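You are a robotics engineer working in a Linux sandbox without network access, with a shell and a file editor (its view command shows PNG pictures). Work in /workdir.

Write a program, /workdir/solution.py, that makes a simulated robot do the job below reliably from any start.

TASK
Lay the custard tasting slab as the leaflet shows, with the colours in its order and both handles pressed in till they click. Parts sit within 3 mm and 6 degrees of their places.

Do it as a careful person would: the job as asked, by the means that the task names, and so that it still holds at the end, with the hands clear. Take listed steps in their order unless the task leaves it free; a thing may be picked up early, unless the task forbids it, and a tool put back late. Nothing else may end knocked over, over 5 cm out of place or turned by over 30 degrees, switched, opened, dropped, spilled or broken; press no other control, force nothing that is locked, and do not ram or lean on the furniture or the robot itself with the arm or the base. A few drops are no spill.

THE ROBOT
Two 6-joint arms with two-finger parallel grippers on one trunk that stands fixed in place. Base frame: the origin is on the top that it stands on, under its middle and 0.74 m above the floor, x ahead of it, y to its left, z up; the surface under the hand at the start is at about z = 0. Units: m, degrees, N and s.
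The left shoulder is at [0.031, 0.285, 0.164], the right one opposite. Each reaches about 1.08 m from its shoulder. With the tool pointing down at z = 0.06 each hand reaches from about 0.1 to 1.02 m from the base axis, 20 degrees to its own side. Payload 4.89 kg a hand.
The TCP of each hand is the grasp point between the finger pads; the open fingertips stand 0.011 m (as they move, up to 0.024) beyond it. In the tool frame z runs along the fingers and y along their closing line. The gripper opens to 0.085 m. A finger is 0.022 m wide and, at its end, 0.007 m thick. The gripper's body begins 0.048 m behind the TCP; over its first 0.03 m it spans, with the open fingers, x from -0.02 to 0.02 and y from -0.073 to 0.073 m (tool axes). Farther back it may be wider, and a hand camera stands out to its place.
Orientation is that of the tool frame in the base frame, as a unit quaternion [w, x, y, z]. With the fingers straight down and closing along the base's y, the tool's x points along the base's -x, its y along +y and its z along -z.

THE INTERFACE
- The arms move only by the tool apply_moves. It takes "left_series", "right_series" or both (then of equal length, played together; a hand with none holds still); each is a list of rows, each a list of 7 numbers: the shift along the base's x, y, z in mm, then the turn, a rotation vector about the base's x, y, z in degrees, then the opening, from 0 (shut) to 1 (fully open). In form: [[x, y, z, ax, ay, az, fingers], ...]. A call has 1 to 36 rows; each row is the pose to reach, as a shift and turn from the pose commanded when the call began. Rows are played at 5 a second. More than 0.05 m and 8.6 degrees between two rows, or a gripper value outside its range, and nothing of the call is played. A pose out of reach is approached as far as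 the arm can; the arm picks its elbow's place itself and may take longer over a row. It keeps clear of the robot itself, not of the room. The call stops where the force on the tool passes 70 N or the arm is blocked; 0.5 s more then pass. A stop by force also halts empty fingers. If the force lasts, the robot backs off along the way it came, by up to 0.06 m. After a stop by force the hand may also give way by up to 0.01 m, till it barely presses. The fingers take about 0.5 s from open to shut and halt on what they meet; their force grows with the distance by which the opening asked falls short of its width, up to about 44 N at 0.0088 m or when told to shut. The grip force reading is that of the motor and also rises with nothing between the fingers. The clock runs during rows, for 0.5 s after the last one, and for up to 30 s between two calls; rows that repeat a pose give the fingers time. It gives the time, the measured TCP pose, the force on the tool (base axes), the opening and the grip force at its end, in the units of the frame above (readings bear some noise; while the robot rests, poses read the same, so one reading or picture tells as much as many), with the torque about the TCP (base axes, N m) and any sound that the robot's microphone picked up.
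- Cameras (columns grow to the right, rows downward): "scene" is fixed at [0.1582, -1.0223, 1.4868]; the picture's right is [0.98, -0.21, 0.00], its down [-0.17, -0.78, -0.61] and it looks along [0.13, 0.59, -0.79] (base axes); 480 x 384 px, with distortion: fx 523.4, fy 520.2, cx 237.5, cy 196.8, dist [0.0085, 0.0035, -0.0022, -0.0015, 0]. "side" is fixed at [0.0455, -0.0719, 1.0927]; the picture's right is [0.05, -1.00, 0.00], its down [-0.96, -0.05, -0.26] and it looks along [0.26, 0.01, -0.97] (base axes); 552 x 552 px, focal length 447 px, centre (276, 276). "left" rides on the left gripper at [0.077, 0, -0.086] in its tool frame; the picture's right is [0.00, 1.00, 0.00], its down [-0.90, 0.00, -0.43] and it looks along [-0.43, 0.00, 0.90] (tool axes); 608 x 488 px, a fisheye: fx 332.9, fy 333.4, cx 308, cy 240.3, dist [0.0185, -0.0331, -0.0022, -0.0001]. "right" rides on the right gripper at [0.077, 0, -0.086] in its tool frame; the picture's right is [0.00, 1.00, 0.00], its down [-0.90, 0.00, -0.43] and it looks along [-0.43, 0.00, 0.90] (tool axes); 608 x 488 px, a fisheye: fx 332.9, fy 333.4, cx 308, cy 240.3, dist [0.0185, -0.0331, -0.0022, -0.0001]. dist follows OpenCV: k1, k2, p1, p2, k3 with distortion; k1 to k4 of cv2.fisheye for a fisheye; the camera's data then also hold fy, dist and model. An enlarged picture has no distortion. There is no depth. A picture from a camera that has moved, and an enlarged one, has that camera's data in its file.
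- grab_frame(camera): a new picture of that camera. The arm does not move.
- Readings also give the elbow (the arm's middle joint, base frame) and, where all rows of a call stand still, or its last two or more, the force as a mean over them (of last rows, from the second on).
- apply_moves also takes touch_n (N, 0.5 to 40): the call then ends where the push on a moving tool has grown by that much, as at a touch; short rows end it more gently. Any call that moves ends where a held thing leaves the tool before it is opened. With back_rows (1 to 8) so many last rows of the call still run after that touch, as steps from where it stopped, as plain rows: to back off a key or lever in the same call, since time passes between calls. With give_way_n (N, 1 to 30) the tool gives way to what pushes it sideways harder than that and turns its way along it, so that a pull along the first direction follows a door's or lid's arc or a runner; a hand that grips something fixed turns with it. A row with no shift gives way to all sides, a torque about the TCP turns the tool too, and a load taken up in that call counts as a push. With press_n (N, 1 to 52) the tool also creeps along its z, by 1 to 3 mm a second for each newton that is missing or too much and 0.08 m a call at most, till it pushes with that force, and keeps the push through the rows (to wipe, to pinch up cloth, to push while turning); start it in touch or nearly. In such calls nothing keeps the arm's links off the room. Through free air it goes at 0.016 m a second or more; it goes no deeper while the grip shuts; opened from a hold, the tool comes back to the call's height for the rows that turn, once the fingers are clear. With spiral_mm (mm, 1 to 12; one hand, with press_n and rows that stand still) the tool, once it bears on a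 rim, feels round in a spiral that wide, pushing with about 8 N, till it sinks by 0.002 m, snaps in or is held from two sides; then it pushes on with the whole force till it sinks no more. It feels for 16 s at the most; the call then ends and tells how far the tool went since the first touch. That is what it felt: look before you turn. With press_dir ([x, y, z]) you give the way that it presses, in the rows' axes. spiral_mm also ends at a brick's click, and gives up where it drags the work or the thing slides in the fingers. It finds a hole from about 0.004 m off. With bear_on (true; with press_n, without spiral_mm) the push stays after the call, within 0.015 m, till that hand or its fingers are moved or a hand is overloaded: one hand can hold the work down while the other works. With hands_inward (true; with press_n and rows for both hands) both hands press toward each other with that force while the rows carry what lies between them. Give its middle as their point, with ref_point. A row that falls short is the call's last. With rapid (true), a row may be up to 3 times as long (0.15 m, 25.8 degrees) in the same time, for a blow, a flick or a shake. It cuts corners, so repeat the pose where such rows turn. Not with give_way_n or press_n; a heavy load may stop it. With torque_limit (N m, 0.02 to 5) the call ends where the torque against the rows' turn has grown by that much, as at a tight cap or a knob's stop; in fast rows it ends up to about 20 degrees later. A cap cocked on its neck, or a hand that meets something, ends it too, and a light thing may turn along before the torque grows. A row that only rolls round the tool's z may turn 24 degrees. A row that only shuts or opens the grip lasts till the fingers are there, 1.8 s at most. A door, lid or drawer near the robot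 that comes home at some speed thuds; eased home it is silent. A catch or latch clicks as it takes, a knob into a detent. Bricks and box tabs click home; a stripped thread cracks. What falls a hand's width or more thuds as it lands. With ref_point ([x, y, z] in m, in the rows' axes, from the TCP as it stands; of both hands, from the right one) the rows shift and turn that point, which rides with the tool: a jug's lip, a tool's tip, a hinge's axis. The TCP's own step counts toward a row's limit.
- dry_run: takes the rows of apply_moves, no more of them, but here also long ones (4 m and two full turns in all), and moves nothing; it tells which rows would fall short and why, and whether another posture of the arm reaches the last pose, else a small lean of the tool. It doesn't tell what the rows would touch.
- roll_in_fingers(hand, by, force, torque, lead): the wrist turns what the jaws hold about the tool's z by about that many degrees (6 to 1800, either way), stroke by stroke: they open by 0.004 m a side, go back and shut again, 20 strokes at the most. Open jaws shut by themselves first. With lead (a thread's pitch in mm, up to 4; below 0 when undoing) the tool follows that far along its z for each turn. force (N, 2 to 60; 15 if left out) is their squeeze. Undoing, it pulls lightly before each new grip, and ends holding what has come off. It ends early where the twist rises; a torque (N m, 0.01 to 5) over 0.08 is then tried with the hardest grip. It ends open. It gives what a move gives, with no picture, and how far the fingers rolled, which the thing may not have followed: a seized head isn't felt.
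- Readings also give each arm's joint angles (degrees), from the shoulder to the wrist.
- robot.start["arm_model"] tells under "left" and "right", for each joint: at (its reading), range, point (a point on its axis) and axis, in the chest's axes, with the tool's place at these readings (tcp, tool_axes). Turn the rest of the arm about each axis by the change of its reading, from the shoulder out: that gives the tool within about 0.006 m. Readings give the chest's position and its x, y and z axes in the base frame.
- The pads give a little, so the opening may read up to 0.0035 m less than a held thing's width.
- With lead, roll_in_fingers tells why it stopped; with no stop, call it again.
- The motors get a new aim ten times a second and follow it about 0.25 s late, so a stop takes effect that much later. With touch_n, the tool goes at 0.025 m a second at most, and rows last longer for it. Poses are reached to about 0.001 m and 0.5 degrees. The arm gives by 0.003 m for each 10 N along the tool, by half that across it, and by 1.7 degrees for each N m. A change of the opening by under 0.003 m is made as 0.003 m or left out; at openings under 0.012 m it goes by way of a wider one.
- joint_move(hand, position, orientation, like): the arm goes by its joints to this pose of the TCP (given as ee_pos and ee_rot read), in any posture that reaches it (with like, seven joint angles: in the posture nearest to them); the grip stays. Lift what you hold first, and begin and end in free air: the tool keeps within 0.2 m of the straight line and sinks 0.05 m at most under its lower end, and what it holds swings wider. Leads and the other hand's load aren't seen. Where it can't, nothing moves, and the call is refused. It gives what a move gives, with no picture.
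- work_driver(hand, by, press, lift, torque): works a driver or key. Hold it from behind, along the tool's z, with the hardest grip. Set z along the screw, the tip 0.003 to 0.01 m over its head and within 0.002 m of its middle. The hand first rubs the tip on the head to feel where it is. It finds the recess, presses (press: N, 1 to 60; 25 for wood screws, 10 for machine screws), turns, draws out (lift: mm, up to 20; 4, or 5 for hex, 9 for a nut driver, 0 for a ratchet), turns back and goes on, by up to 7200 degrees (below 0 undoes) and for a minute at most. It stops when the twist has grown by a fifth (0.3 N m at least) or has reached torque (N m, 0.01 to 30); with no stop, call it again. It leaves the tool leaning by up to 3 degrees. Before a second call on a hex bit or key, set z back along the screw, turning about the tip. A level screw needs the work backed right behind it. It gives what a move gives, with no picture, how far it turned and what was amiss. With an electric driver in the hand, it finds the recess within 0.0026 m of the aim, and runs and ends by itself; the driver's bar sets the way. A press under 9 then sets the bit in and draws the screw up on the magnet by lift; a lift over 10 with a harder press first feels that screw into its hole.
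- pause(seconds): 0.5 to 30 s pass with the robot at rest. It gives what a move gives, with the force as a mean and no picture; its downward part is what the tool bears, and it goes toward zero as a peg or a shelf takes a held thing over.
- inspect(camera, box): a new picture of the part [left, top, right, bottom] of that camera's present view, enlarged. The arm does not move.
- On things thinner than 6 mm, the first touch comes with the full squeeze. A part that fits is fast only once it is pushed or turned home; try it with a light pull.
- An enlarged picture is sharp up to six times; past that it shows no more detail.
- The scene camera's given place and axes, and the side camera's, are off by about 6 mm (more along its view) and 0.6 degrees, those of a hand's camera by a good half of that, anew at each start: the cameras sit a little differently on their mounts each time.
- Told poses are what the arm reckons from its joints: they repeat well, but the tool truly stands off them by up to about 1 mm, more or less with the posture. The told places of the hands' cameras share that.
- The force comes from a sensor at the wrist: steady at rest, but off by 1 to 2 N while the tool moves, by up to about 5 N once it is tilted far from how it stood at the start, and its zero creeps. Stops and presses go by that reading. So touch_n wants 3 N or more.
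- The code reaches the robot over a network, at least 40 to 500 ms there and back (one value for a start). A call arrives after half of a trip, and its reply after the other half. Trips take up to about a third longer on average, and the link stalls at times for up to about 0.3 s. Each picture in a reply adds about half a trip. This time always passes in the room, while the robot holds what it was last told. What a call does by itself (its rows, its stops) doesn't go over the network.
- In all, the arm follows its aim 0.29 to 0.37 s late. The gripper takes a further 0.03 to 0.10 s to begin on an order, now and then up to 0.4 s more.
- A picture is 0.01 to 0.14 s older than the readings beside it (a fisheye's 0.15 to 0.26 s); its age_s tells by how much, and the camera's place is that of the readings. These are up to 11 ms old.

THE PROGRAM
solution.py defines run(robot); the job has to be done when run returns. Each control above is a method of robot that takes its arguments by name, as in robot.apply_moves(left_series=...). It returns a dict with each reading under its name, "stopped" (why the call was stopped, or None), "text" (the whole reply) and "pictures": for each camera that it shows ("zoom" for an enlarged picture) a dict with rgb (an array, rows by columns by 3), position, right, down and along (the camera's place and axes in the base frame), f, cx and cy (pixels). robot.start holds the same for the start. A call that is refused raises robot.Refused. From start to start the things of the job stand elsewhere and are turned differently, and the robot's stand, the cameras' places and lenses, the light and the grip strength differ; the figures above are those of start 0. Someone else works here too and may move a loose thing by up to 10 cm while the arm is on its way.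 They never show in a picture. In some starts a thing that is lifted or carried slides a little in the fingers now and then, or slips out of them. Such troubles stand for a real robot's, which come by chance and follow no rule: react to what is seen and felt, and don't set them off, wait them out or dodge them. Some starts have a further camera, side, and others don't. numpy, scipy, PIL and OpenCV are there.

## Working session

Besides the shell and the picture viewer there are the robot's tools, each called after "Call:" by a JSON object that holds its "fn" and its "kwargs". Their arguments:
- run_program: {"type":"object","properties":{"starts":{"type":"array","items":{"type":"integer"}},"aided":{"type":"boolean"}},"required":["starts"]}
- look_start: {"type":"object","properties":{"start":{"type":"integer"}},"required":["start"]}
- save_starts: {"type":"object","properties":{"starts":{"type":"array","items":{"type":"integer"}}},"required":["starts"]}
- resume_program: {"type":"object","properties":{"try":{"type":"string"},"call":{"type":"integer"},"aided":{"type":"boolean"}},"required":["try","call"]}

Start 0 reads:
t: 0.0
left_ee_pos: [0.6155, 0.164, 0.2719]
left_ee_rot: [0.0, -0.001, 1.0, 0.0]
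left_contact_force: [0.0, 0.0, 0.0]
left_ft_torque: [0.0, 0.0, 0.0]
left_grip_width: 0.0853
left_finger_force: 0.0
left_joint angles: [12.1, 15.0, 0.0, 83.9, 98.9, 90.0, 12.1]
left_elbow: [0.1661, 0.3899, 0.5748]
right_ee_pos: [0.5567, -0.3442, 0.2821]
right_ee_rot: [0.0, 0.0, 1.0, 0.001]
right_contact_force: [0.0, 0.0, 0.0]
right_ft_torque: [0.0, 0.0, 0.0]
right_grip_width: 0.0853
right_finger_force: 0.1
right_joint angles: [-6.9, -0.4, 0.0, 99.9, 99.5, 89.9, -6.8]
right_elbow: [0.0579, -0.413, 0.5892]
chest position: [0.0, 0.0, 0.164]
chest axes: [[1.0, 0.0004, 0.0], [-0.0004, 1.0, 0.0], [0.0, 0.0, 1.0]]
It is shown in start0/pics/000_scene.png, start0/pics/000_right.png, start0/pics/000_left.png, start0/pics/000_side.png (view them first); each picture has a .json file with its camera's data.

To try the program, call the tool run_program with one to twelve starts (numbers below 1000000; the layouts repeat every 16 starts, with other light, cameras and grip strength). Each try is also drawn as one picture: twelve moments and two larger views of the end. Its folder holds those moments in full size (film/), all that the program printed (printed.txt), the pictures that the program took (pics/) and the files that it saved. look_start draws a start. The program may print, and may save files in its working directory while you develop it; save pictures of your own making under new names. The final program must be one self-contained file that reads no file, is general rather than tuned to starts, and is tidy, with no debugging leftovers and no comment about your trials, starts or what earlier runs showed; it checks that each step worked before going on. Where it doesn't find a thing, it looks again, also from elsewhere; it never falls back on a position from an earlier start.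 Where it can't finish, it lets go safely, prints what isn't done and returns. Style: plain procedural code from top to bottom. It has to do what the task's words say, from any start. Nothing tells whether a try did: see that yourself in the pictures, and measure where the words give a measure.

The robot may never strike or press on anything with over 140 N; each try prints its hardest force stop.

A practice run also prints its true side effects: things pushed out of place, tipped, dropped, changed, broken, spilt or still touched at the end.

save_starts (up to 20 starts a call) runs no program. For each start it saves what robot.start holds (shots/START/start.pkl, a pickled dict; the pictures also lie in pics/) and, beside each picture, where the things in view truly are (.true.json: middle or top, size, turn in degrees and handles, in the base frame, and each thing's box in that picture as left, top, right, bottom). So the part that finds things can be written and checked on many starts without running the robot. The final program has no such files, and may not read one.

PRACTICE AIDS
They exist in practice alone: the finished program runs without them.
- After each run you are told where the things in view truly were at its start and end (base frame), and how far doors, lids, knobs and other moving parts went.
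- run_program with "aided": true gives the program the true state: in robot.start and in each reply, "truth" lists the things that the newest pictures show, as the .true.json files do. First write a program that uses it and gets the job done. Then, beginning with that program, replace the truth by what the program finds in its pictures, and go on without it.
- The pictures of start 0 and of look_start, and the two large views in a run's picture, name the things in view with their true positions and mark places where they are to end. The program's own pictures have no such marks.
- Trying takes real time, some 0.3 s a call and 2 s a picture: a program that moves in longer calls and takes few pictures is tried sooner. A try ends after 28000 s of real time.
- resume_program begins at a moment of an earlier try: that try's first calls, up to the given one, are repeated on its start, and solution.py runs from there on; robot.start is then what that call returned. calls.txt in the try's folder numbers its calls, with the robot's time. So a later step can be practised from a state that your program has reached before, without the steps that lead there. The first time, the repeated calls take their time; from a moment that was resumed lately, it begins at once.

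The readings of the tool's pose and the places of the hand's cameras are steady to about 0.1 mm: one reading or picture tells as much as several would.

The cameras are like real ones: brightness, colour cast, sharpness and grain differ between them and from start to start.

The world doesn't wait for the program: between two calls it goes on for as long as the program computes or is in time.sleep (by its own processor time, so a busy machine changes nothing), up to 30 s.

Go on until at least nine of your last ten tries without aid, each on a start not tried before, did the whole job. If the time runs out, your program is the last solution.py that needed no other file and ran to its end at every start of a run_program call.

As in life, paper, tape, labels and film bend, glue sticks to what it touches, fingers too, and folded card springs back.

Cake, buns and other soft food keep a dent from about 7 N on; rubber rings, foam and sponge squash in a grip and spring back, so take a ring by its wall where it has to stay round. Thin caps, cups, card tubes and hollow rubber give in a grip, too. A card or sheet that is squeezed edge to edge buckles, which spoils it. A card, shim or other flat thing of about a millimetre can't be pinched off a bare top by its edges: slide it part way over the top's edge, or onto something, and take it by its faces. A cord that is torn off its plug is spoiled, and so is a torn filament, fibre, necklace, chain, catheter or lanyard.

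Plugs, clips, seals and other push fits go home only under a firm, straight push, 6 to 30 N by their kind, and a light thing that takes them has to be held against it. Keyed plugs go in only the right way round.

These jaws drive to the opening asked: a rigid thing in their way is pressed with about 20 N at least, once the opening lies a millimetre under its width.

```bash
cd /workdir; ls -laR . | head -50; cat start0/pics/*.json
```

```text
.:
total 16
drwxr-xr-x  4 agent agent 4096 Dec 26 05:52 .
drwxr-xr-x 22 root  root  4096 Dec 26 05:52 ..
drwxr-xr-x  2 agent agent 4096 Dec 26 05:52 pics
drwxr-xr-x  3 agent agent 4096 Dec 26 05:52 start0

./pics:
total 8
drwxr-xr-x 2 agent agent 4096 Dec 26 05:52 .
drwxr-xr-x 4 agent agent 4096 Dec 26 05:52 ..

./start0:
total 12
drwxr-xr-x 3 agent agent 4096 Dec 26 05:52 .
drwxr-xr-x 4 agent agent 4096 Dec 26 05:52 ..
drwxr-xr-x 2 agent agent 4096 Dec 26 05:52 pics

./start0/pics:
total 1476
drwxr-xr-x 2 agent agent   4096 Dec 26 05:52 .
drwxr-xr-x 3 agent agent   4096 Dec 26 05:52 ..
-rw-r--r-- 1 agent agent    274 Jan  1  1970 000_left.json
-rw-r--r-- 1 agent agent 464779 Jan  1  1970 000_left.png
-rw-r--r-- 1 agent agent    273 Jan  1  1970 000_right.json
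-rw-r--r-- 1 agent agent 310180 Jan  1  1970 000_right.png
-rw-r--r-- 1 agent agent    277 Jan  1  1970 000_scene.json
-rw-r--r-- 1 agent agent 258923 Jan  1  1970 000_scene.png
-rw-r--r-- 1 agent agent    199 Jan  1  1970 000_side.json
-rw-r--r-- 1 agent agent 442490 Jan  1  1970 000_side.png
{"position": [0.5387, 0.1641, 0.3589], "right": [-0.0017, 1.0, -0.0003], "down": [0.9024, 0.0016, 0.4308], "along": [0.4308, 0.0005, -0.9024], "f": 332.9, "cx": 308.0, "cy": 240.3, "fy": 333.4, "dist": [0.0185, -0.0331, -0.0022, -0.0001], "model": "fisheye", "age_s": 0.183}{"position": [0.4793, -0.3447, 0.368], "right": [-0.0007, 1.0, 0.0007], "down": [0.9021, 0.0003, 0.4317], "along": [0.4317, 0.0009, -0.9021], "f": 332.9, "cx": 308.0, "cy": 240.3, "fy": 333.4, "dist": [0.0185, -0.0331, -0.0022, -0.0001], "model": "fisheye", "age_s": 0.172}{"position": [0.1582, -1.0223, 1.4868], "right": [0.978, -0.2087, 0.0], "down": [-0.1659, -0.7773, -0.6069], "along": [0.1267, 0.5936, -0.7948], "f": 523.4, "cx": 237.5, "cy": 196.8, "fy": 520.2, "dist": [0.0085, 0.0035, -0.0022, -0.0015, 0], "model": "radial", "age_s": 0.107}{"position": [0.0455, -0.0719, 1.0927], "right": [0.0532, -0.9986, 0.0], "down": [-0.9649, -0.0514, -0.2577], "along": [0.2573, 0.0137, -0.9662], "f": 447.3, "cx": 276.0, "cy": 276.0, "age_s": 0.104}
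```

View /workdir/start0/pics/000_scene.png

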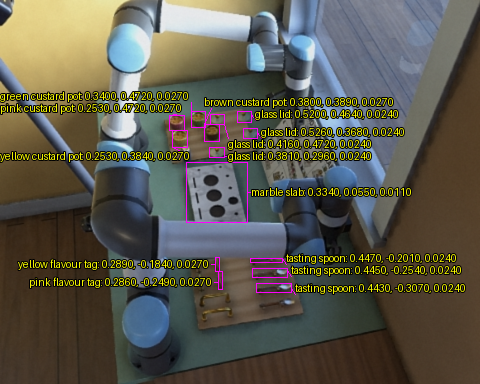

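View /workdir/start0/pics/000_right.png

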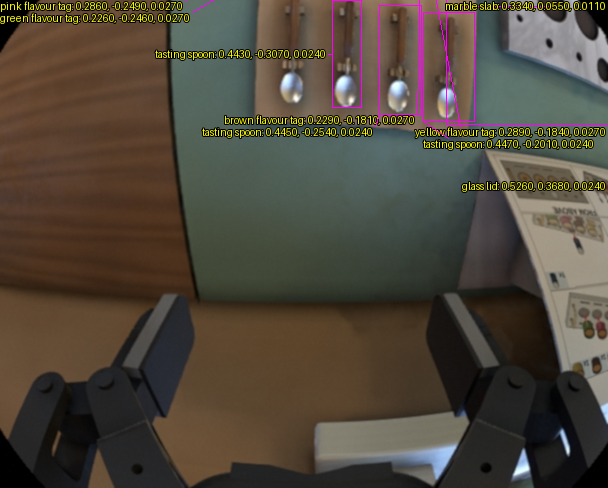

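View /workdir/start0/pics/000_left.png

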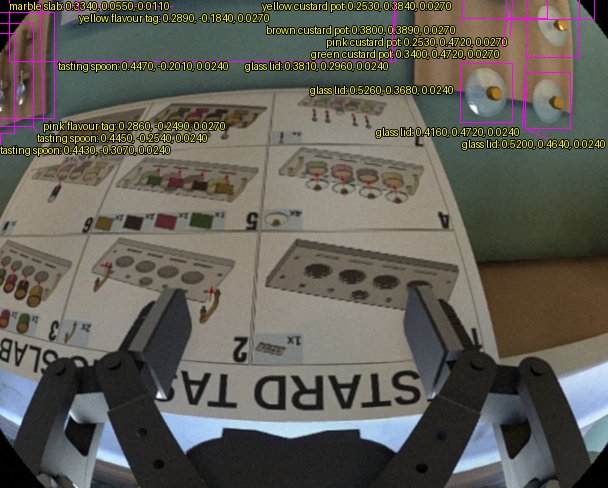

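View /workdir/start0/pics/000_side.png

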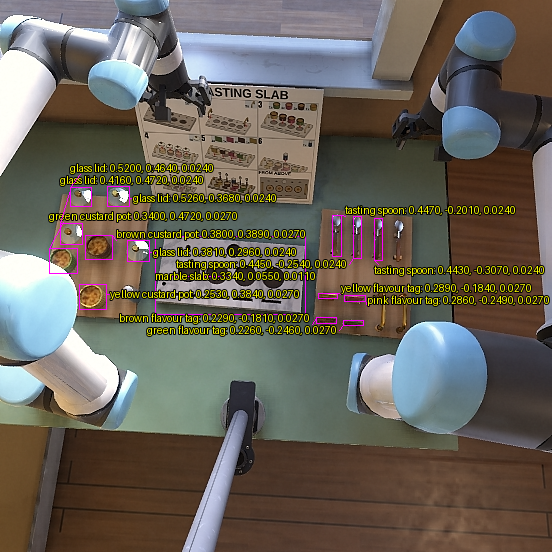

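Call:
{"fn": "save_starts", "kwargs": {"starts": [0,1,2,3,4,5,6,7,8,9,10,11,12,13,14,15]}}

```text
shots/0: start.pkl, pics/000_scene.true.json, pics/000_right.true.json, pics/000_left.true.json, pics/000_side.true.json
shots/1: start.pkl, pics/000_scene.true.json, pics/000_right.true.json, pics/000_left.true.json, pics/000_side.true.json
shots/2: start.pkl, pics/000_scene.true.json, pics/000_right.true.json, pics/000_left.true.json, pics/000_side.true.json
shots/3: start.pkl, pics/000_scene.true.json, pics/000_right.true.json, pics/000_left.true.json, pics/000_side.true.json
shots/4: start.pkl, pics/000_scene.true.json, pics/000_right.true.json, pics/000_left.true.json, pics/000_side.true.json
shots/5: start.pkl, pics/000_scene.true.json, pics/000_right.true.json, pics/000_left.true.json, pics/000_side.true.json
shots/6: start.pkl, pics/000_scene.true.json, pics/000_right.true.json, pics/000_left.true.json, pics/000_side.true.json
shots/7: start.pkl, pics/000_scene.true.json, pics/000_right.true.json, pics/000_left.true.json, pics/000_side.true.json
shots/8: start.pkl, pics/000_scene.true.json, pics/000_right.true.json, pics/000_left.true.json, pics/000_side.true.json
shots/9: start.pkl, pics/000_scene.true.json, pics/000_right.true.json, pics/000_left.true.json, pics/000_side.true.json
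shots/10: start.pkl, pics/000_scene.true.json, pics/000_right.true.json, pics/000_left.true.json, pics/000_side.true.json
shots/11: start.pkl, pics/000_scene.true.json, pics/000_right.true.json, pics/000_left.true.json, pics/000_side.true.json
shots/12: start.pkl, pics/000_scene.true.json, pics/000_right.true.json, pics/000_left.true.json, pics/000_side.true.json
shots/13: start.pkl, pics/000_scene.true.json, pics/000_right.true.json, pics/000_left.true.json, pics/000_side.true.json
shots/14: start.pkl, pics/000_scene.true.json, pics/000_right.true.json, pics/000_left.true.json, pics/000_side.true.json
shots/15: start.pkl, pics/000_scene.true.json, pics/000_right.true.json, pics/000_left.true.json, pics/000_side.true.json
```

```bash
cd /workdir; nproc; free -g; python3 -c "import cv2, scipy, numpy, PIL; print(cv2.__version__, scipy.__version__, numpy.__version__, PIL.__version__)"; python3 --version; pip list 2>/dev/null | head -50
```

```text
2
               total        used        free      shared  buff/cache   available
Mem:               3           0           3           0           0           3
Swap:              0           0           0
4.12.0 1.16.1 2.3.5 12.3.0
Python 3.13.15
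```

```bash
cd /workdir; ls -R shots/0; for c in scene side right left; do echo $c; cat shots/0/pics/000_$c.true.json; echo; done; python3 -c "
import pickle
s=pickle.load(open('shots/0/start.pkl','rb'))
for k,v in s.items():
    if k=='pictures':
        for c,p in v.items(): print(c,{a:(b.shape if hasattr(b,'shape') else b) for a,b in p.items()})
    else: print(k,repr(v))
"
```

```text
shots/0:
pics
start.pkl

shots/0/pics:
000_left.json
000_left.png
000_left.true.json
000_right.json
000_right.png
000_right.true.json
000_scene.json
000_scene.png
000_scene.true.json
000_side.json
000_side.png
000_side.true.json
scene
{"time_s": 0.0, "things": [{"name": "marble slab", "centre": [0.334, 0.055, 0.011], "size": [0.356, 0.17, 0.022], "yaw": -91.0, "tilt": 0, "foot_top_z": [0.0, 0.022], "box": [186, 162, 247, 222]}, {"name": "yellow custard pot", "centre": [0.253, 0.384, 0.027], "size": [0.056, 0.055, 0.036], "yaw": -90.0, "tilt": 0, "foot_top_z": [0.009, 0.045], "box": [172, 130, 187, 147]}, {"name": "yellow flavour tag", "centre": [0.289, -0.184, 0.027], "size": [0.044, 0.003, 0.036], "yaw": -92.0, "tilt": 0, "foot_top_z": [0.009, 0.045], "box": [215, 257, 219, 271]}, {"name": "brown custard pot", "centre": [0.38, 0.389, 0.027], "size": [0.056, 0.055, 0.036], "yaw": -30.0, "tilt": 0, "foot_top_z": [0.009, 0.045], "box": [204, 124, 219, 141]}, {"name": "brown flavour tag", "centre": [0.229, -0.181, 0.027], "size": [0.044, 0.003, 0.036], "yaw": -92.0, "tilt": 0, "foot_top_z": [0.009, 0.045]}, {"name": "pink custard pot", "centre": [0.253, 0.472, 0.027], "size": [0.056, 0.055, 0.036], "yaw": -90.0, "tilt": 0, "foot_top_z": [0.009, 0.045], "box": [169, 115, 184, 130]}, {"name": "pink flavour tag", "centre": [0.286, -0.249, 0.027], "size": [0.044, 0.003, 0.036], "yaw": -92.0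, "tilt": 0, "foot_top_z": [0.009, 0.045], "box": [218, 271, 222, 289]}, {"name": "green custard pot", "centre": [0.34, 0.472, 0.027], "size": [0.056, 0.055, 0.036], "yaw": -90.0, "tilt": 0, "foot_top_z": [0.009, 0.045], "box": [191, 111, 205, 127]}, {"name": "green flavour tag", "centre": [0.226, -0.246, 0.027], "size": [0.044, 0.003, 0.036], "yaw": -92.0, "tilt": 0, "foot_top_z": [0.009, 0.045]}, {"name": "glass lid", "centre": [0.416, 0.472, 0.024], "size": [0.056, 0.055, 0.03], "yaw": -90.0, "tilt": 0, "foot_top_z": [0.009, 0.039], "box": [210, 114, 224, 124]}, {"name": "glass lid", "centre": [0.52, 0.464, 0.024], "size": [0.056, 0.055, 0.03], "yaw": 21.0, "tilt": 0, "foot_top_z": [0.009, 0.039], "box": [237, 111, 251, 122]}, {"name": "glass lid", "centre": [0.381, 0.296, 0.024], "size": [0.056, 0.055, 0.03], "yaw": 97.0, "tilt": 0, "foot_top_z": [0.009, 0.039], "box": [209, 147, 224, 157]}, {"name": "glass lid", "centre": [0.526, 0.368, 0.024], "size": [0.056, 0.055, 0.03], "yaw": -172.0, "tilt": 0, "foot_top_z": [0.009, 0.039], "box": [243, 128, 257, 138]}, {"name": "tasting spoon", "centre": [0.447, -0.201, 0.024], "size": [0.021, 0.009, 0.109], "yaw": -92.0, "tilt": 90, "foot_top_z": [0.019, 0.028], "box": [250, 258, 282, 262]}, {"name": "tasting spoon", "centre": [0.445, -0.254, 0.024], "size": [0.021, 0.009, 0.109], "yaw": -92.0, "tilt": 90, "foot_top_z": [0.019, 0.028], "box": [252, 268, 287, 277]}, {"name": "tasting spoon", "centre": [0.443, -0.307, 0.024], "size": [0.021, 0.009, 0.109], "yaw": -92.0, "tilt": 90, "foot_top_z": [0.019, 0.028], "box": [256, 283, 291, 292]}]}
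side
{"time_s": 0.0, "things": [{"name": "marble slab", "centre": [0.334, 0.055, 0.011], "size": [0.356, 0.17, 0.022], "yaw": -91.0, "tilt": 0, "foot_top_z": [0.0, 0.022], "box": [155, 236, 305, 314]}, {"name": "yellow custard pot", "centre": [0.253, 0.384, 0.027], "size": [0.056, 0.055, 0.036], "yaw": -90.0, "tilt": 0, "foot_top_z": [0.009, 0.045], "box": [79, 284, 106, 309]}, {"name": "yellow flavour tag", "centre": [0.289, -0.184, 0.027], "size": [0.044, 0.003, 0.036], "yaw": -92.0, "tilt": 0, "foot_top_z": [0.009, 0.045], "box": [318, 293, 337, 298]}, {"name": "brown custard pot", "centre": [0.38, 0.389, 0.027], "size": [0.056, 0.055, 0.036], "yaw": -30.0, "tilt": 0, "foot_top_z": [0.009, 0.045], "box": [85, 235, 112, 259]}, {"name": "brown flavour tag", "centre": [0.229, -0.181, 0.027], "size": [0.044, 0.003, 0.036], "yaw": -92.0, "tilt": 0, "foot_top_z": [0.009, 0.045], "box": [316, 317, 336, 323]}, {"name": "pink custard pot", "centre": [0.253, 0.472, 0.027], "size": [0.056, 0.055, 0.036], "yaw": -90.0, "tilt": 0, "foot_top_z": [0.009, 0.045]}, {"name": "pink flavour tag", "centre": [0.286, -0.249, 0.027], "size": [0.044, 0.003, 0.036], "yaw": -92.0, "tilt": 0, "foot_top_z": [0.009, 0.045], "box": [344, 295, 365, 301]}, {"name": "green custard pot", "centre": [0.34, 0.472, 0.027], "size": [0.056, 0.055, 0.036], "yaw": -90.0, "tilt": 0, "foot_top_z": [0.009, 0.045], "box": [49, 248, 77, 273]}, {"name": "green flavour tag", "centre": [0.226, -0.246, 0.027], "size": [0.044, 0.003, 0.036], "yaw": -92.0, "tilt": 0, "foot_top_z": [0.009, 0.045], "box": [343, 320, 363, 325]}, {"name": "glass lid", "centre": [0.416, 0.472, 0.024], "size": [0.056, 0.055, 0.03], "yaw": -90.0, "tilt": 0, "foot_top_z": [0.009, 0.039], "box": [60, 223, 82, 244]}, {"name": "glass lid", "centre":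 [0.52, 0.464, 0.024], "size": [0.056, 0.055, 0.03], "yaw": 21.0, "tilt": 0, "foot_top_z": [0.009, 0.039], "box": [70, 187, 91, 206]}, {"name": "glass lid", "centre": [0.381, 0.296, 0.024], "size": [0.056, 0.055, 0.03], "yaw": 97.0, "tilt": 0, "foot_top_z": [0.009, 0.039], "box": [127, 240, 149, 261]}, {"name": "glass lid", "centre": [0.526, 0.368, 0.024], "size": [0.056, 0.055, 0.03], "yaw": -172.0, "tilt": 0, "foot_top_z": [0.009, 0.039], "box": [107, 186, 129, 206]}, {"name": "tasting spoon", "centre": [0.447, -0.201, 0.024], "size": [0.021, 0.009, 0.109], "yaw": -92.0, "tilt": 90, "foot_top_z": [0.019, 0.028], "box": [332, 215, 341, 256]}, {"name": "tasting spoon", "centre": [0.445, -0.254, 0.024], "size": [0.021, 0.009, 0.109], "yaw": -92.0, "tilt": 90, "foot_top_z": [0.019, 0.028], "box": [353, 216, 361, 258]}, {"name": "tasting spoon", "centre": [0.443, -0.307, 0.024], "size": [0.021, 0.009, 0.109], "yaw": -92.0, "tilt": 90, "foot_top_z": [0.019, 0.028], "box": [374, 218, 382, 260]}]}
right
{"time_s": 0.0, "things": [{"name": "marble slab", "centre": [0.334, 0.055, 0.011], "size": [0.356, 0.17, 0.022], "yaw": -91.0, "tilt": 0, "foot_top_z": [0.0, 0.022], "box": [446, -86, 658, 124]}, {"name": "yellow custard pot", "centre": [0.253, 0.384, 0.027], "size": [0.056, 0.055, 0.036], "yaw": -90.0, "tilt": 0, "foot_top_z": [0.009, 0.045]}, {"name": "yellow flavour tag", "centre": [0.289, -0.184, 0.027], "size": [0.044, 0.003, 0.036], "yaw": -92.0, "tilt": 0, "foot_top_z": [0.009, 0.045], "box": [428, -75, 492, -41]}, {"name": "brown custard pot", "centre": [0.38, 0.389, 0.027], "size": [0.056, 0.055, 0.036], "yaw": -30.0, "tilt": 0, "foot_top_z": [0.009, 0.045]}, {"name": "brown flavour tag", "centre": [0.229, -0.181, 0.027], "size": [0.044, 0.003, 0.036], "yaw": -92.0, "tilt":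 0, "foot_top_z": [0.009, 0.045], "box": [421, -110, 490, -74]}, {"name": "pink custard pot", "centre": [0.253, 0.472, 0.027], "size": [0.056, 0.055, 0.036], "yaw": -90.0, "tilt": 0, "foot_top_z": [0.009, 0.045]}, {"name": "pink flavour tag", "centre": [0.286, -0.249, 0.027], "size": [0.044, 0.003, 0.036], "yaw": -92.0, "tilt": 0, "foot_top_z": [0.009, 0.045], "box": [374, -87, 433, -59]}, {"name": "green custard pot", "centre": [0.34, 0.472, 0.027], "size": [0.056, 0.055, 0.036], "yaw": -90.0, "tilt": 0, "foot_top_z": [0.009, 0.045]}, {"name": "green flavour tag", "centre": [0.226, -0.246, 0.027], "size": [0.044, 0.003, 0.036], "yaw": -92.0, "tilt": 0, "foot_top_z": [0.009, 0.045], "box": [370, -120, 433, -93]}, {"name": "glass lid", "centre": [0.416, 0.472, 0.024], "size": [0.056, 0.055, 0.03], "yaw": -90.0, "tilt": 0, "foot_top_z": [0.009, 0.039]}, {"name": "glass lid", "centre": [0.52, 0.464, 0.024], "size": [0.056, 0.055, 0.03], "yaw": 21.0, "tilt": 0, "foot_top_z": [0.009, 0.039]}, {"name": "glass lid", "centre": [0.381, 0.296, 0.024], "size": [0.056, 0.055, 0.03], "yaw": 97.0, "tilt": 0, "foot_top_z": [0.009, 0.039]}, {"name": "glass lid", "centre": [0.526, 0.368, 0.024], "size": [0.056, 0.055, 0.03], "yaw": -172.0, "tilt": 0, "foot_top_z": [0.009, 0.039], "box": [663, 172, 670, 197]}, {"name": "tasting spoon", "centre": [0.447, -0.201, 0.024], "size": [0.021, 0.009, 0.109], "yaw": -92.0, "tilt": 90, "foot_top_z": [0.019, 0.028], "box": [423, 12, 474, 121]}, {"name": "tasting spoon", "centre": [0.445, -0.254, 0.024], "size": [0.021, 0.009, 0.109], "yaw": -92.0, "tilt": 90, "foot_top_z": [0.019, 0.028], "box": [379, 5, 421, 114]}, {"name": "tasting spoon", "centre": [0.443, -0.307, 0.024], "size": [0.021, 0.009, 0.109], "yaw": -92.0, "tilt": 90, "foot_top_z": [0.019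, 0.028], "box": [332, 0, 361, 107]}]}
left
{"time_s": 0.0, "things": [{"name": "marble slab", "centre": [0.334, 0.055, 0.011], "size": [0.356, 0.17, 0.022], "yaw": -91.0, "tilt": 0, "foot_top_z": [0.0, 0.022], "box": [9, -121, 395, 61]}, {"name": "yellow custard pot", "centre": [0.253, 0.384, 0.027], "size": [0.056, 0.055, 0.036], "yaw": -90.0, "tilt": 0, "foot_top_z": [0.009, 0.045], "box": [458, -101, 518, -66]}, {"name": "yellow flavour tag", "centre": [0.289, -0.184, 0.027], "size": [0.044, 0.003, 0.036], "yaw": -92.0, "tilt": 0, "foot_top_z": [0.009, 0.045], "box": [12, -62, 75, -8]}, {"name": "brown custard pot", "centre": [0.38, 0.389, 0.027], "size": [0.056, 0.055, 0.036], "yaw": -30.0, "tilt": 0, "foot_top_z": [0.009, 0.045], "box": [462, -59, 547, 18]}, {"name": "brown flavour tag", "centre": [0.229, -0.181, 0.027], "size": [0.044, 0.003, 0.036], "yaw": -92.0, "tilt": 0, "foot_top_z": [0.009, 0.045]}, {"name": "pink custard pot", "centre": [0.253, 0.472, 0.027], "size": [0.056, 0.055, 0.036], "yaw": -90.0, "tilt": 0, "foot_top_z": [0.009, 0.045], "box": [514, -79, 570, -37]}, {"name": "pink flavour tag", "centre": [0.286, -0.249, 0.027], "size": [0.044, 0.003, 0.036], "yaw": -92.0, "tilt": 0, "foot_top_z": [0.009, 0.045], "box": [13, -36, 39, -10]}, {"name": "green custard pot", "centre": [0.34, 0.472, 0.027], "size": [0.056, 0.055, 0.036], "yaw": -90.0, "tilt": 0, "foot_top_z": [0.009, 0.045], "box": [506, -67, 594, 19]}, {"name": "green flavour tag", "centre": [0.226, -0.246, 0.027], "size": [0.044, 0.003, 0.036], "yaw": -92.0, "tilt": 0, "foot_top_z": [0.009, 0.045]}, {"name": "glass lid", "centre": [0.416, 0.472, 0.024], "size": [0.056, 0.055, 0.03], "yaw": -90.0, "tilt": 0, "foot_top_z": [0.009, 0.039], "box": [526, -5, 579, 57]}, {"name": "glass lid", "centre":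 [0.52, 0.464, 0.024], "size": [0.056, 0.055, 0.03], "yaw": 21.0, "tilt": 0, "foot_top_z": [0.009, 0.039], "box": [525, 72, 570, 128]}, {"name": "glass lid", "centre": [0.381, 0.296, 0.024], "size": [0.056, 0.055, 0.03], "yaw": 97.0, "tilt": 0, "foot_top_z": [0.009, 0.039], "box": [395, -64, 460, -10]}, {"name": "glass lid", "centre": [0.526, 0.368, 0.024], "size": [0.056, 0.055, 0.03], "yaw": -172.0, "tilt": 0, "foot_top_z": [0.009, 0.039], "box": [460, 63, 512, 122]}, {"name": "tasting spoon", "centre": [0.447, -0.201, 0.024], "size": [0.021, 0.009, 0.109], "yaw": -92.0, "tilt": 90, "foot_top_z": [0.019, 0.028], "box": [-7, 12, 54, 118]}, {"name": "tasting spoon", "centre": [0.445, -0.254, 0.024], "size": [0.021, 0.009, 0.109], "yaw": -92.0, "tilt": 90, "foot_top_z": [0.019, 0.028], "box": [-25, 23, 33, 126]}, {"name": "tasting spoon", "centre": [0.443, -0.307, 0.024], "size": [0.021, 0.009, 0.109], "yaw": -92.0, "tilt": 90, "foot_top_z": [0.019, 0.028], "box": [-40, 33, 14, 133]}]}
stopped None
text 't: 0.0\nleft_ee_pos: [0.6155, 0.164, 0.2719]\nleft_ee_rot: [0.0, -0.001, 1.0, 0.0]\nleft_contact_force: [0.0, 0.0, 0.0]\nleft_ft_torque: [0.0, 0.0, 0.0]\nleft_grip_width: 0.0853\nleft_finger_force: 0.0\nleft_joint angles: [12.1, 15.0, 0.0, 83.9, 98.9, 90.0, 12.1]\nleft_elbow: [0.1661, 0.3899, 0.5748]\nright_ee_pos: [0.5567, -0.3442, 0.2821]\nright_ee_rot: [0.0, 0.0, 1.0, 0.001]\nright_contact_force: [0.0, 0.0, 0.0]\nright_ft_torque: [0.0, 0.0, 0.0]\nright_grip_width: 0.0853\nright_finger_force: 0.1\nright_joint angles: [-6.9, -0.4, 0.0, 99.9, 99.5, 89.9, -6.8]\nright_elbow: [0.0579, -0.413, 0.5892]\nchest position: [0.0, 0.0, 0.164]\nchest axes: [[1.0, 0.0004, 0.0], [-0.0004, 1.0, 0.0], [0.0, 0.0, 1.0]]'
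t 0.0
left_ee_pos [0.6155, 0.164, 0.2719]
left_ee_rot [0.0, -0.001, 1.0, 0.0]
left_contact_force [0.0, 0.0, 0.0]
left_ft_torque [0.0, 0.0, 0.0]
left_grip_width 0.0853
left_finger_force 0.0
left_joint angles [12.1, 15.0, 0.0, 83.9, 98.9, 90.0, 12.1]
left_elbow [0.1661, 0.3899, 0.5748]
right_ee_pos [0.5567, -0.3442, 0.2821]
right_ee_rot [0.0, 0.0, 1.0, 0.001]
right_contact_force [0.0, 0.0, 0.0]
right_ft_torque [0.0, 0.0, 0.0]
right_grip_width 0.0853
right_finger_force 0.1
right_joint angles [-6.9, -0.4, 0.0, 99.9, 99.5, 89.9, -6.8]
right_elbow [0.0579, -0.413, 0.5892]
chest position [0.0, 0.0, 0.164]
chest axes [[1.0, 0.0004, 0.0], [-0.0004, 1.0, 0.0], [0.0, 0.0, 1.0]]
scene {'position': (3,), 'right': (3,), 'down': (3,), 'along': (3,), 'f': 523.4, 'cx': 237.5, 'cy': 196.8, 'fy': 520.2, 'dist': (5,), 'model': 'radial', 'age_s': 0.107, 'rgb': (384, 480, 3)}
right {'position': (3,), 'right': (3,), 'down': (3,), 'along': (3,), 'f': 332.9, 'cx': 308.0, 'cy': 240.3, 'fy': 333.4, 'dist': (4,), 'model': 'fisheye', 'age_s': 0.172, 'rgb': (488, 608, 3)}
left {'position': (3,), 'right': (3,), 'down': (3,), 'along': (3,), 'f': 332.9, 'cx': 308.0, 'cy': 240.3, 'fy': 333.4, 'dist': (4,), 'model': 'fisheye', 'age_s': 0.183, 'rgb': (488, 608, 3)}
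side {'position': (3,), 'right': (3,), 'down': (3,), 'along': (3,), 'f': 447.3, 'cx': 276.0, 'cy': 276.0, 'age_s': 0.104, 'rgb': (552, 552, 3)}
arm_model {'left': {'at': [12.11, 14.99, 0.0, 83.89, 98.85, 89.99, 12.15], 'range': [[-170.0, 170.0], [-95.0, 112.0], [0.0, 0.0], [2.0, 164.0], [-66.0, 273.0], [-170.0, 170.0], [-175.0, 175.0]], 'point': [[0.06, 0.42, 0.0], [0.0311, 0.2851, 0.0], [0.0311, 0.2851, 0.0], [0.166, 0.3901, 0.4106], [0.5447, 0.3089, 0.3501], [0.5181, 0.1847, 0.3501], [0.6158, 0.1637, 0.25]], 'axis': [[0.0, 0.0, -1.0], [0.2098, 0.9778, 0.0], [0.0, 0.0, 0.0], [0.2098, 0.9778, 0.0], [-0.2098, -0.9778, 0.0], [0.9778, -0.2098, -0.0005], [0.0005, 0.0001, 1.0]], 'slides': [False, False, False, False, False, False, False], 'tcp': [0.6157, 0.1637, 0.108], 'tool_axes': [[-1.0, -0.0006, 0.0005], [-0.0006, 1.0, -0.0001], [-0.0005, -0.0001, -1.0]]}, 'right': {'at': [-6.85, -0.37, 0.0, 99.89, 99.55, 89.93, -6.84], 'range': [[-170.0, 170.0], [-95.0, 112.0], [0.0, 0.0], [2.0, 164.0], [-66.0, 273.0], [-170.0, 170.0], [-175.0, 175.0]], 'point': [[0.06, -0.42, 0.0], [0.0765, -0.283, 0.0], [0.0765, -0.283, 0.0], [0.0581, -0.4127, 0.425], [0.442, -0.4588, 0.3602], [0.4571, -0.3328, 0.3602], [0.5564, -0.3446, 0.2602]], 'axis': [[0.0, 0.0, 1.0], [0.1193, 0.9929, 0.0], [0.0, 0.0, 0.0], [0.1193, 0.9929, 0.0], [-0.1193, -0.9929, 0.0], [-0.9929, 0.1193, -0.0004], [0.0005, 0.0011, -1.0]], 'slides': [False, False, False, False, False, False, False], 'tcp': [0.5565, -0.3444, 0.1182], 'tool_axes': [[-1.0, 0.0001, -0.0005], [0.0001, 1.0, 0.0011], [0.0005, 0.0011, -1.0]]}}
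```

```bash
cd /workdir; cat > mont.py <<'E'
import sys,cv2,numpy as np
def mont(files,cols,out,scale=1.0):
    ims=[cv2.imread(f) if isinstance(f,str) else f for f in files]
    ims=[cv2.resize(i,None,fx=scale,fy=scale,interpolation=cv2.INTER_CUBIC if scale>1 else cv2.INTER_AREA) for i in ims]
    h=max(i.shape[0] for i in ims); w=max(i.shape[1] for i in ims)
    rows=(len(ims)+cols-1)//cols
    M=np.zeros((rows*h,cols*w,3),np.uint8)
    for k,i in enumerate(ims):
        r,c=divmod(k,cols); M[r*h:r*h+i.shape[0],c*w:c*w+i.shape[1]]=i
    cv2.imwrite(out,M)
if __name__=='__main__':
    mont(sys.argv[4:],int(sys.argv[2]),sys.argv[1],float(sys.argv[3]))
E
mkdir -p v; python3 mont.py v/a.png 4 1 $(for i in 0 1 2 3 4 5 6 7 8 9 10 11 12 13 14 15; do echo shots/$i/pics/000_scene.png; done)
python3 mont.py v/b.png 4 0.9 $(for i in 0 1 2 3 4 5 6 7 8 9 10 11 12 13 14 15; do echo shots/$i/pics/000_side.png; done)
python3 -c "
import json,pickle
for i in range(16):
    s=pickle.load(open(f'shots/{i}/start.pkl','rb'))
    print('==',i,list(s['pictures']),s['left_ee_pos'],s['right_ee_pos'],s['chest position'],s['chest axes'][0], [ (c,p['position'].round(2).tolist(),p['f'],p['rgb'].shape[:2]) for c,p in s['pictures'].items()])
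    seen={}
    for c in s['pictures']:
        for t in json.load(open(f'shots/{i}/pics/000_{c}.true.json'))['things']:
            seen[(t['name'],tuple(t['centre']))]=t
    for k,t in seen.items(): 
        if i<3 or 'slab' in t['name']: print('  ',t['name'],t['centre'],t['size'],t['yaw'],t['tilt'])
    print(len(seen))
"
```

```text
== 0 ['scene', 'right', 'left', 'side'] [0.6155, 0.164, 0.2719] [0.5567, -0.3442, 0.2821] [0.0, 0.0, 0.164] [1.0, 0.0004, 0.0] [('scene', [0.16, -1.02, 1.49], 523.4, (384, 480)), ('right', [0.48, -0.34, 0.37], 332.9, (488, 608)), ('left', [0.54, 0.16, 0.36], 332.9, (488, 608)), ('side', [0.05, -0.07, 1.09], 447.3, (552, 552))]
   marble slab [0.334, 0.055, 0.011] [0.356, 0.17, 0.022] -91.0 0
   yellow custard pot [0.253, 0.384, 0.027] [0.056, 0.055, 0.036] -90.0 0
   yellow flavour tag [0.289, -0.184, 0.027] [0.044, 0.003, 0.036] -92.0 0
   brown custard pot [0.38, 0.389, 0.027] [0.056, 0.055, 0.036] -30.0 0
   brown flavour tag [0.229, -0.181, 0.027] [0.044, 0.003, 0.036] -92.0 0
   pink custard pot [0.253, 0.472, 0.027] [0.056, 0.055, 0.036] -90.0 0
   pink flavour tag [0.286, -0.249, 0.027] [0.044, 0.003, 0.036] -92.0 0
   green custard pot [0.34, 0.472, 0.027] [0.056, 0.055, 0.036] -90.0 0
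   green flavour tag [0.226, -0.246, 0.027] [0.044, 0.003, 0.036] -92.0 0
   glass lid [0.416, 0.472, 0.024] [0.056, 0.055, 0.03] -90.0 0
   glass lid [0.52, 0.464, 0.024] [0.056, 0.055, 0.03] 21.0 0
   glass lid [0.381, 0.296, 0.024] [0.056, 0.055, 0.03] 97.0 0
   glass lid [0.526, 0.368, 0.024] [0.056, 0.055, 0.03] -172.0 0
   tasting spoon [0.447, -0.201, 0.024] [0.021, 0.009, 0.109] -92.0 90
   tasting spoon [0.445, -0.254, 0.024] [0.021, 0.009, 0.109] -92.0 90
   tasting spoon [0.443, -0.307, 0.024] [0.021, 0.009, 0.109] -92.0 90
16
== 1 ['scene', 'right', 'left', 'side'] [0.5397, 0.1528, 0.3039] [0.5441, -0.3835, 0.2475] [-0.0001, 0.0001, 0.1639] [1.0, 0.0004, 0.0] [('scene', [0.44, -1.34, 1.2], 523.4, (384, 480)), ('right', [0.47, -0.38, 0.33], 332.9, (488, 608)), ('left', [0.46, 0.15, 0.39], 332.9, (488, 608)), ('side', [0.05, -0.85, 0.51], 489.7, (552, 552))]
   marble slab [0.361, 0.062, 0.011] [0.356, 0.17, 0.022] -89.0 0
   yellow custard pot [0.253, 0.384, 0.027] [0.056, 0.055, 0.036] -90.0 0
   yellow flavour tag [0.293, -0.17, 0.027] [0.044, 0.003, 0.036] -90.0 0
   brown custard pot [0.34, 0.384, 0.027] [0.056, 0.055, 0.036] -90.0 0
   brown flavour tag [0.233, -0.17, 0.027] [0.044, 0.003, 0.036] -90.0 0
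   pink custard pot [0.253, 0.472, 0.027] [0.056, 0.055, 0.036] -90.0 0
   pink flavour tag [0.293, -0.235, 0.027] [0.044, 0.003, 0.036] -90.0 0
   green custard pot [0.34, 0.472, 0.027] [0.056, 0.055, 0.036] -90.0 0
   green flavour tag [0.233, -0.235, 0.027] [0.044, 0.003, 0.036] -90.0 0
   glass lid [0.416, 0.472, 0.024] [0.056, 0.055, 0.03] -90.0 0
   glass lid [0.496, 0.472, 0.024] [0.056, 0.055, 0.03] -90.0 0
   glass lid [0.416, 0.384, 0.024] [0.056, 0.055, 0.03] -90.0 0
   glass lid [0.534, 0.338, 0.023] [0.056, 0.055, 0.03] -101.0 23
   tasting spoon [0.453, -0.18, 0.024] [0.021, 0.009, 0.109] -90.0 90
   tasting spoon [0.453, -0.233, 0.024] [0.021, 0.009, 0.109] -90.0 90
   tasting spoon [0.453, -0.286, 0.024] [0.021, 0.009, 0.109] -90.0 90
16
== 2 ['scene', 'right', 'left', 'side'] [0.5243, 0.1999, 0.2839] [0.5478, -0.269, 0.3475] [-0.0, 0.0001, 0.1639] [1.0, 0.0, 0.0] [('scene', [0.28, -0.83, 1.19], 490.8, (384, 480)), ('right', [0.47, -0.27, 0.43], 332.9, (488, 608)), ('left', [0.45, 0.2, 0.37], 332.9, (488, 608)), ('side', [-0.04, -0.83, 0.52], 564.9, (552, 552))]
   marble slab [0.37, 0.055, 0.011] [0.356, 0.17, 0.022] -90.0 0
   yellow custard pot [0.253, 0.384, 0.027] [0.056, 0.055, 0.036] -90.0 0
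   yellow flavour tag [0.293, -0.17, 0.027] [0.044, 0.003, 0.036] -90.0 0
   brown custard pot [0.362, 0.375, 0.027] [0.056, 0.055, 0.036] -40.0 0
   brown flavour tag [0.233, -0.17, 0.027] [0.044, 0.003, 0.036] -90.0 0
   pink custard pot [0.253, 0.472, 0.027] [0.056, 0.055, 0.036] -90.0 0
   pink flavour tag [0.293, -0.235, 0.027] [0.044, 0.003, 0.036] -90.0 0
   green custard pot [0.34, 0.472, 0.027] [0.056, 0.055, 0.036] -90.0 0
   green flavour tag [0.233, -0.235, 0.027] [0.044, 0.003, 0.036] -90.0 0
   glass lid [0.416, 0.472, 0.024] [0.056, 0.055, 0.03] -90.0 0
   glass lid [0.518, 0.5, 0.024] [0.056, 0.055, 0.03] -22.0 0
   glass lid [0.451, 0.303, 0.024] [0.056, 0.055, 0.03] 16.0 0
   glass lid [0.496, 0.384, 0.024] [0.056, 0.055, 0.03] -90.0 0
   tasting spoon [0.452, -0.18, 0.024] [0.021, 0.009, 0.109] -90.0 90
   tasting spoon [0.452, -0.233, 0.024] [0.021, 0.009, 0.109] -90.0 90
   tasting spoon [0.452, -0.286, 0.024] [0.021, 0.009, 0.109] -90.0 90
16
== 3 ['scene', 'right', 'left', 'side'] [0.6353, 0.2595, 0.27] [0.5983, -0.4084, 0.3108] [-0.0, 0.0002, 0.1641] [1.0, 0.0, 0.0] [('scene', [0.68, -1.24, 1.32], 523.4, (384, 480)), ('right', [0.52, -0.41, 0.4], 332.9, (488, 608)), ('left', [0.56, 0.26, 0.36], 332.9, (488, 608)), ('side', [0.04, -0.03, 1.16], 432.5, (552, 552))]
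   marble slab [0.403, 0.058, 0.011] [0.356, 0.17, 0.022] -90.0 0
16
== 4 ['scene', 'right', 'left', 'side'] [0.5429, 0.1411, 0.3181] [0.4982, -0.2581, 0.2599] [0.0001, 0.0001, 0.1642] [1.0, 0.0, 0.0] [('scene', [-0.09, 0.0, 0.84], 221.8, (384, 480)), ('right', [0.42, -0.26, 0.35], 332.9, (488, 608)), ('left', [0.47, 0.14, 0.4], 332.9, (488, 608)), ('side', [-0.02, -1.58, 0.71], 758.3, (552, 552))]
   marble slab [0.325, 0.076, 0.011] [0.356, 0.17, 0.022] -95.0 0
16
== 5 ['scene', 'right', 'left', 'side'] [0.5369, 0.1629, 0.2923] [0.4925, -0.3375, 0.2728] [0.0001, 0.0001, 0.164] [1.0, 0.0, 0.0] [('scene', [0.0, -0.74, 0.67], 473.7, (384, 480)), ('right', [0.42, -0.34, 0.36], 332.9, (488, 608)), ('left', [0.46, 0.16, 0.38], 332.9, (488, 608)), ('side', [0.11, -1.53, 0.83], 758.3, (552, 552))]
   marble slab [0.387, 0.058, 0.011] [0.356, 0.17, 0.022] -89.0 0
16
== 6 ['scene', 'right', 'left', 'side'] [0.437, 0.4998, 0.3237] [0.5108, -0.3811, 0.3502] [-0.0002, 0.0001, 0.1638] [1.0, 0.0004, 0.0] [('scene', [-0.06, -0.73, 1.26], 463.6, (384, 480)), ('right', [0.43, -0.38, 0.43], 332.9, (488, 608)), ('left', [0.36, 0.5, 0.41], 332.9, (488, 608)), ('side', [0.51, -0.92, 0.42], 521.1, (552, 552))]
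   marble slab [0.403, 0.012, 0.011] [0.356, 0.17, 0.022] -86.0 0
16
== 7 ['scene', 'right', 'left', 'side'] [0.5974, 0.2192, 0.258] [0.5232, -0.339, 0.2692] [-0.0, -0.0001, 0.1639] [1.0, 0.0, 0.0] [('scene', [0.65, 0.56, 0.97], 325.8, (384, 480)), ('right', [0.45, -0.34, 0.36], 332.9, (488, 608)), ('left', [0.52, 0.22, 0.34], 332.9, (488, 608)), ('side', [-0.06, -0.77, 0.59], 552.3, (552, 552))]
   marble slab [0.391, 0.068, 0.011] [0.356, 0.17, 0.022] -93.0 0
16
== 8 ['scene', 'right', 'left', 'side'] [0.635, 0.0709, 0.2749] [0.4755, -0.5332, 0.2433] [0.0, 0.0001, 0.1639] [1.0, 0.0004, 0.0] [('scene', [-0.27, 0.48, 0.74], 384.9, (384, 480)), ('right', [0.4, -0.53, 0.33], 332.9, (488, 608)), ('left', [0.56, 0.07, 0.36], 332.9, (488, 608)), ('side', [0.06, -0.97, 0.45], 501.2, (552, 552))]
   marble slab [0.408, -0.038, 0.011] [0.356, 0.17, 0.022] -83.0 0
16
== 9 ['scene', 'right', 'left', 'side'] [0.5467, 0.1269, 0.3449] [0.633, -0.4027, 0.3401] [0.0001, -0.0001, 0.164] [1.0, 0.0, 0.0] [('scene', [0.28, -0.7, 0.89], 394.9, (384, 480)), ('right', [0.56, -0.4, 0.43], 332.9, (488, 608)), ('left', [0.47, 0.13, 0.43], 332.9, (488, 608)), ('side', [-0.96, -2.32, 1.2], 758.3, (552, 552))]
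   marble slab [0.388, 0.062, 0.011] [0.356, 0.17, 0.022] -96.0 0
16
== 10 ['scene', 'right', 'left', 'side'] [0.475, -0.0093, 0.2718] [0.4916, -0.5266, 0.3179] [0.0001, -0.0001, 0.164] [1.0, 0.0004, 0.0] [('scene', [0.29, -1.2, 1.49], 523.4, (384, 480)), ('right', [0.42, -0.53, 0.4], 332.9, (488, 608)), ('left', [0.4, -0.01, 0.36], 332.9, (488, 608)), ('side', [-1.0, -2.46, 0.98], 758.3, (552, 552))]
   marble slab [0.363, -0.027, 0.011] [0.356, 0.17, 0.022] -94.0 0
16
== 11 ['scene', 'right', 'left', 'side'] [0.5577, 0.0595, 0.3321] [0.6278, -0.5004, 0.2544] [-0.0, 0.0001, 0.1641] [1.0, 0.0, 0.0] [('scene', [0.55, -0.58, 1.01], 458.8, (384, 480)), ('right', [0.55, -0.5, 0.34], 332.9, (488, 608)), ('left', [0.48, 0.06, 0.42], 332.9, (488, 608)), ('side', [0.03, -1.0, 0.36], 432.0, (552, 552))]
   marble slab [0.42, 0.012, 0.011] [0.356, 0.17, 0.022] -90.0 0
16
== 12 ['scene', 'right', 'left', 'side'] [0.5294, 0.1863, 0.2795] [0.5644, -0.3539, 0.2504] [0.0001, 0.0002, 0.164] [1.0, 0.0004, 0.0] [('scene', [-0.08, -1.03, 1.48], 523.4, (384, 480)), ('right', [0.49, -0.35, 0.34], 332.9, (488, 608)), ('left', [0.45, 0.19, 0.37], 332.9, (488, 608)), ('side', [-0.96, -2.3, 1.16], 758.3, (552, 552))]
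   marble slab [0.396, 0.066, 0.011] [0.356, 0.17, 0.022] -89.0 0
16
== 13 ['scene', 'right', 'left', 'side'] [0.5942, 0.1651, 0.2932] [0.6511, -0.3611, 0.2477] [-0.0002, -0.0002, 0.1641] [1.0, 0.0004, 0.0] [('scene', [-0.18, -0.62, 0.71], 457.7, (384, 480)), ('right', [0.57, -0.36, 0.33], 332.9, (488, 608)), ('left', [0.52, 0.17, 0.38], 332.9, (488, 608)), ('side', [-0.04, 0.08, 1.08], 511.9, (552, 552))]
   marble slab [0.378, 0.02, 0.011] [0.356, 0.17, 0.022] -90.0 0
16
== 14 ['scene', 'right', 'left', 'side'] [0.5978, 0.1757, 0.2557] [0.5415, -0.3928, 0.2929] [-0.0002, 0.0001, 0.164] [1.0, 0.0004, 0.0] [('scene', [-0.24, -0.93, 1.5], 523.4, (384, 480)), ('right', [0.46, -0.39, 0.38], 332.9, (488, 608)), ('left', [0.52, 0.18, 0.34], 332.9, (488, 608)), ('side', [0.34, -1.58, 0.74], 758.3, (552, 552))]
   marble slab [0.392, 0.06, 0.011] [0.356, 0.17, 0.022] 96.0 0
16
== 15 ['scene', 'right', 'left', 'side'] [0.5885, 0.1815, 0.3351] [0.6142, -0.4243, 0.292] [0.0001, -0.0, 0.164] [1.0, 0.0, 0.0] [('scene', [0.46, -0.54, 1.01], 446.4, (384, 480)), ('right', [0.54, -0.42, 0.38], 332.9, (488, 608)), ('left', [0.51, 0.18, 0.42], 332.9, (488, 608)), ('side', [-0.06, -0.12, 1.13], 480.6, (552, 552))]
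   marble slab [0.334, 0.073, 0.011] [0.356, 0.17, 0.022] -92.0 0
16
```

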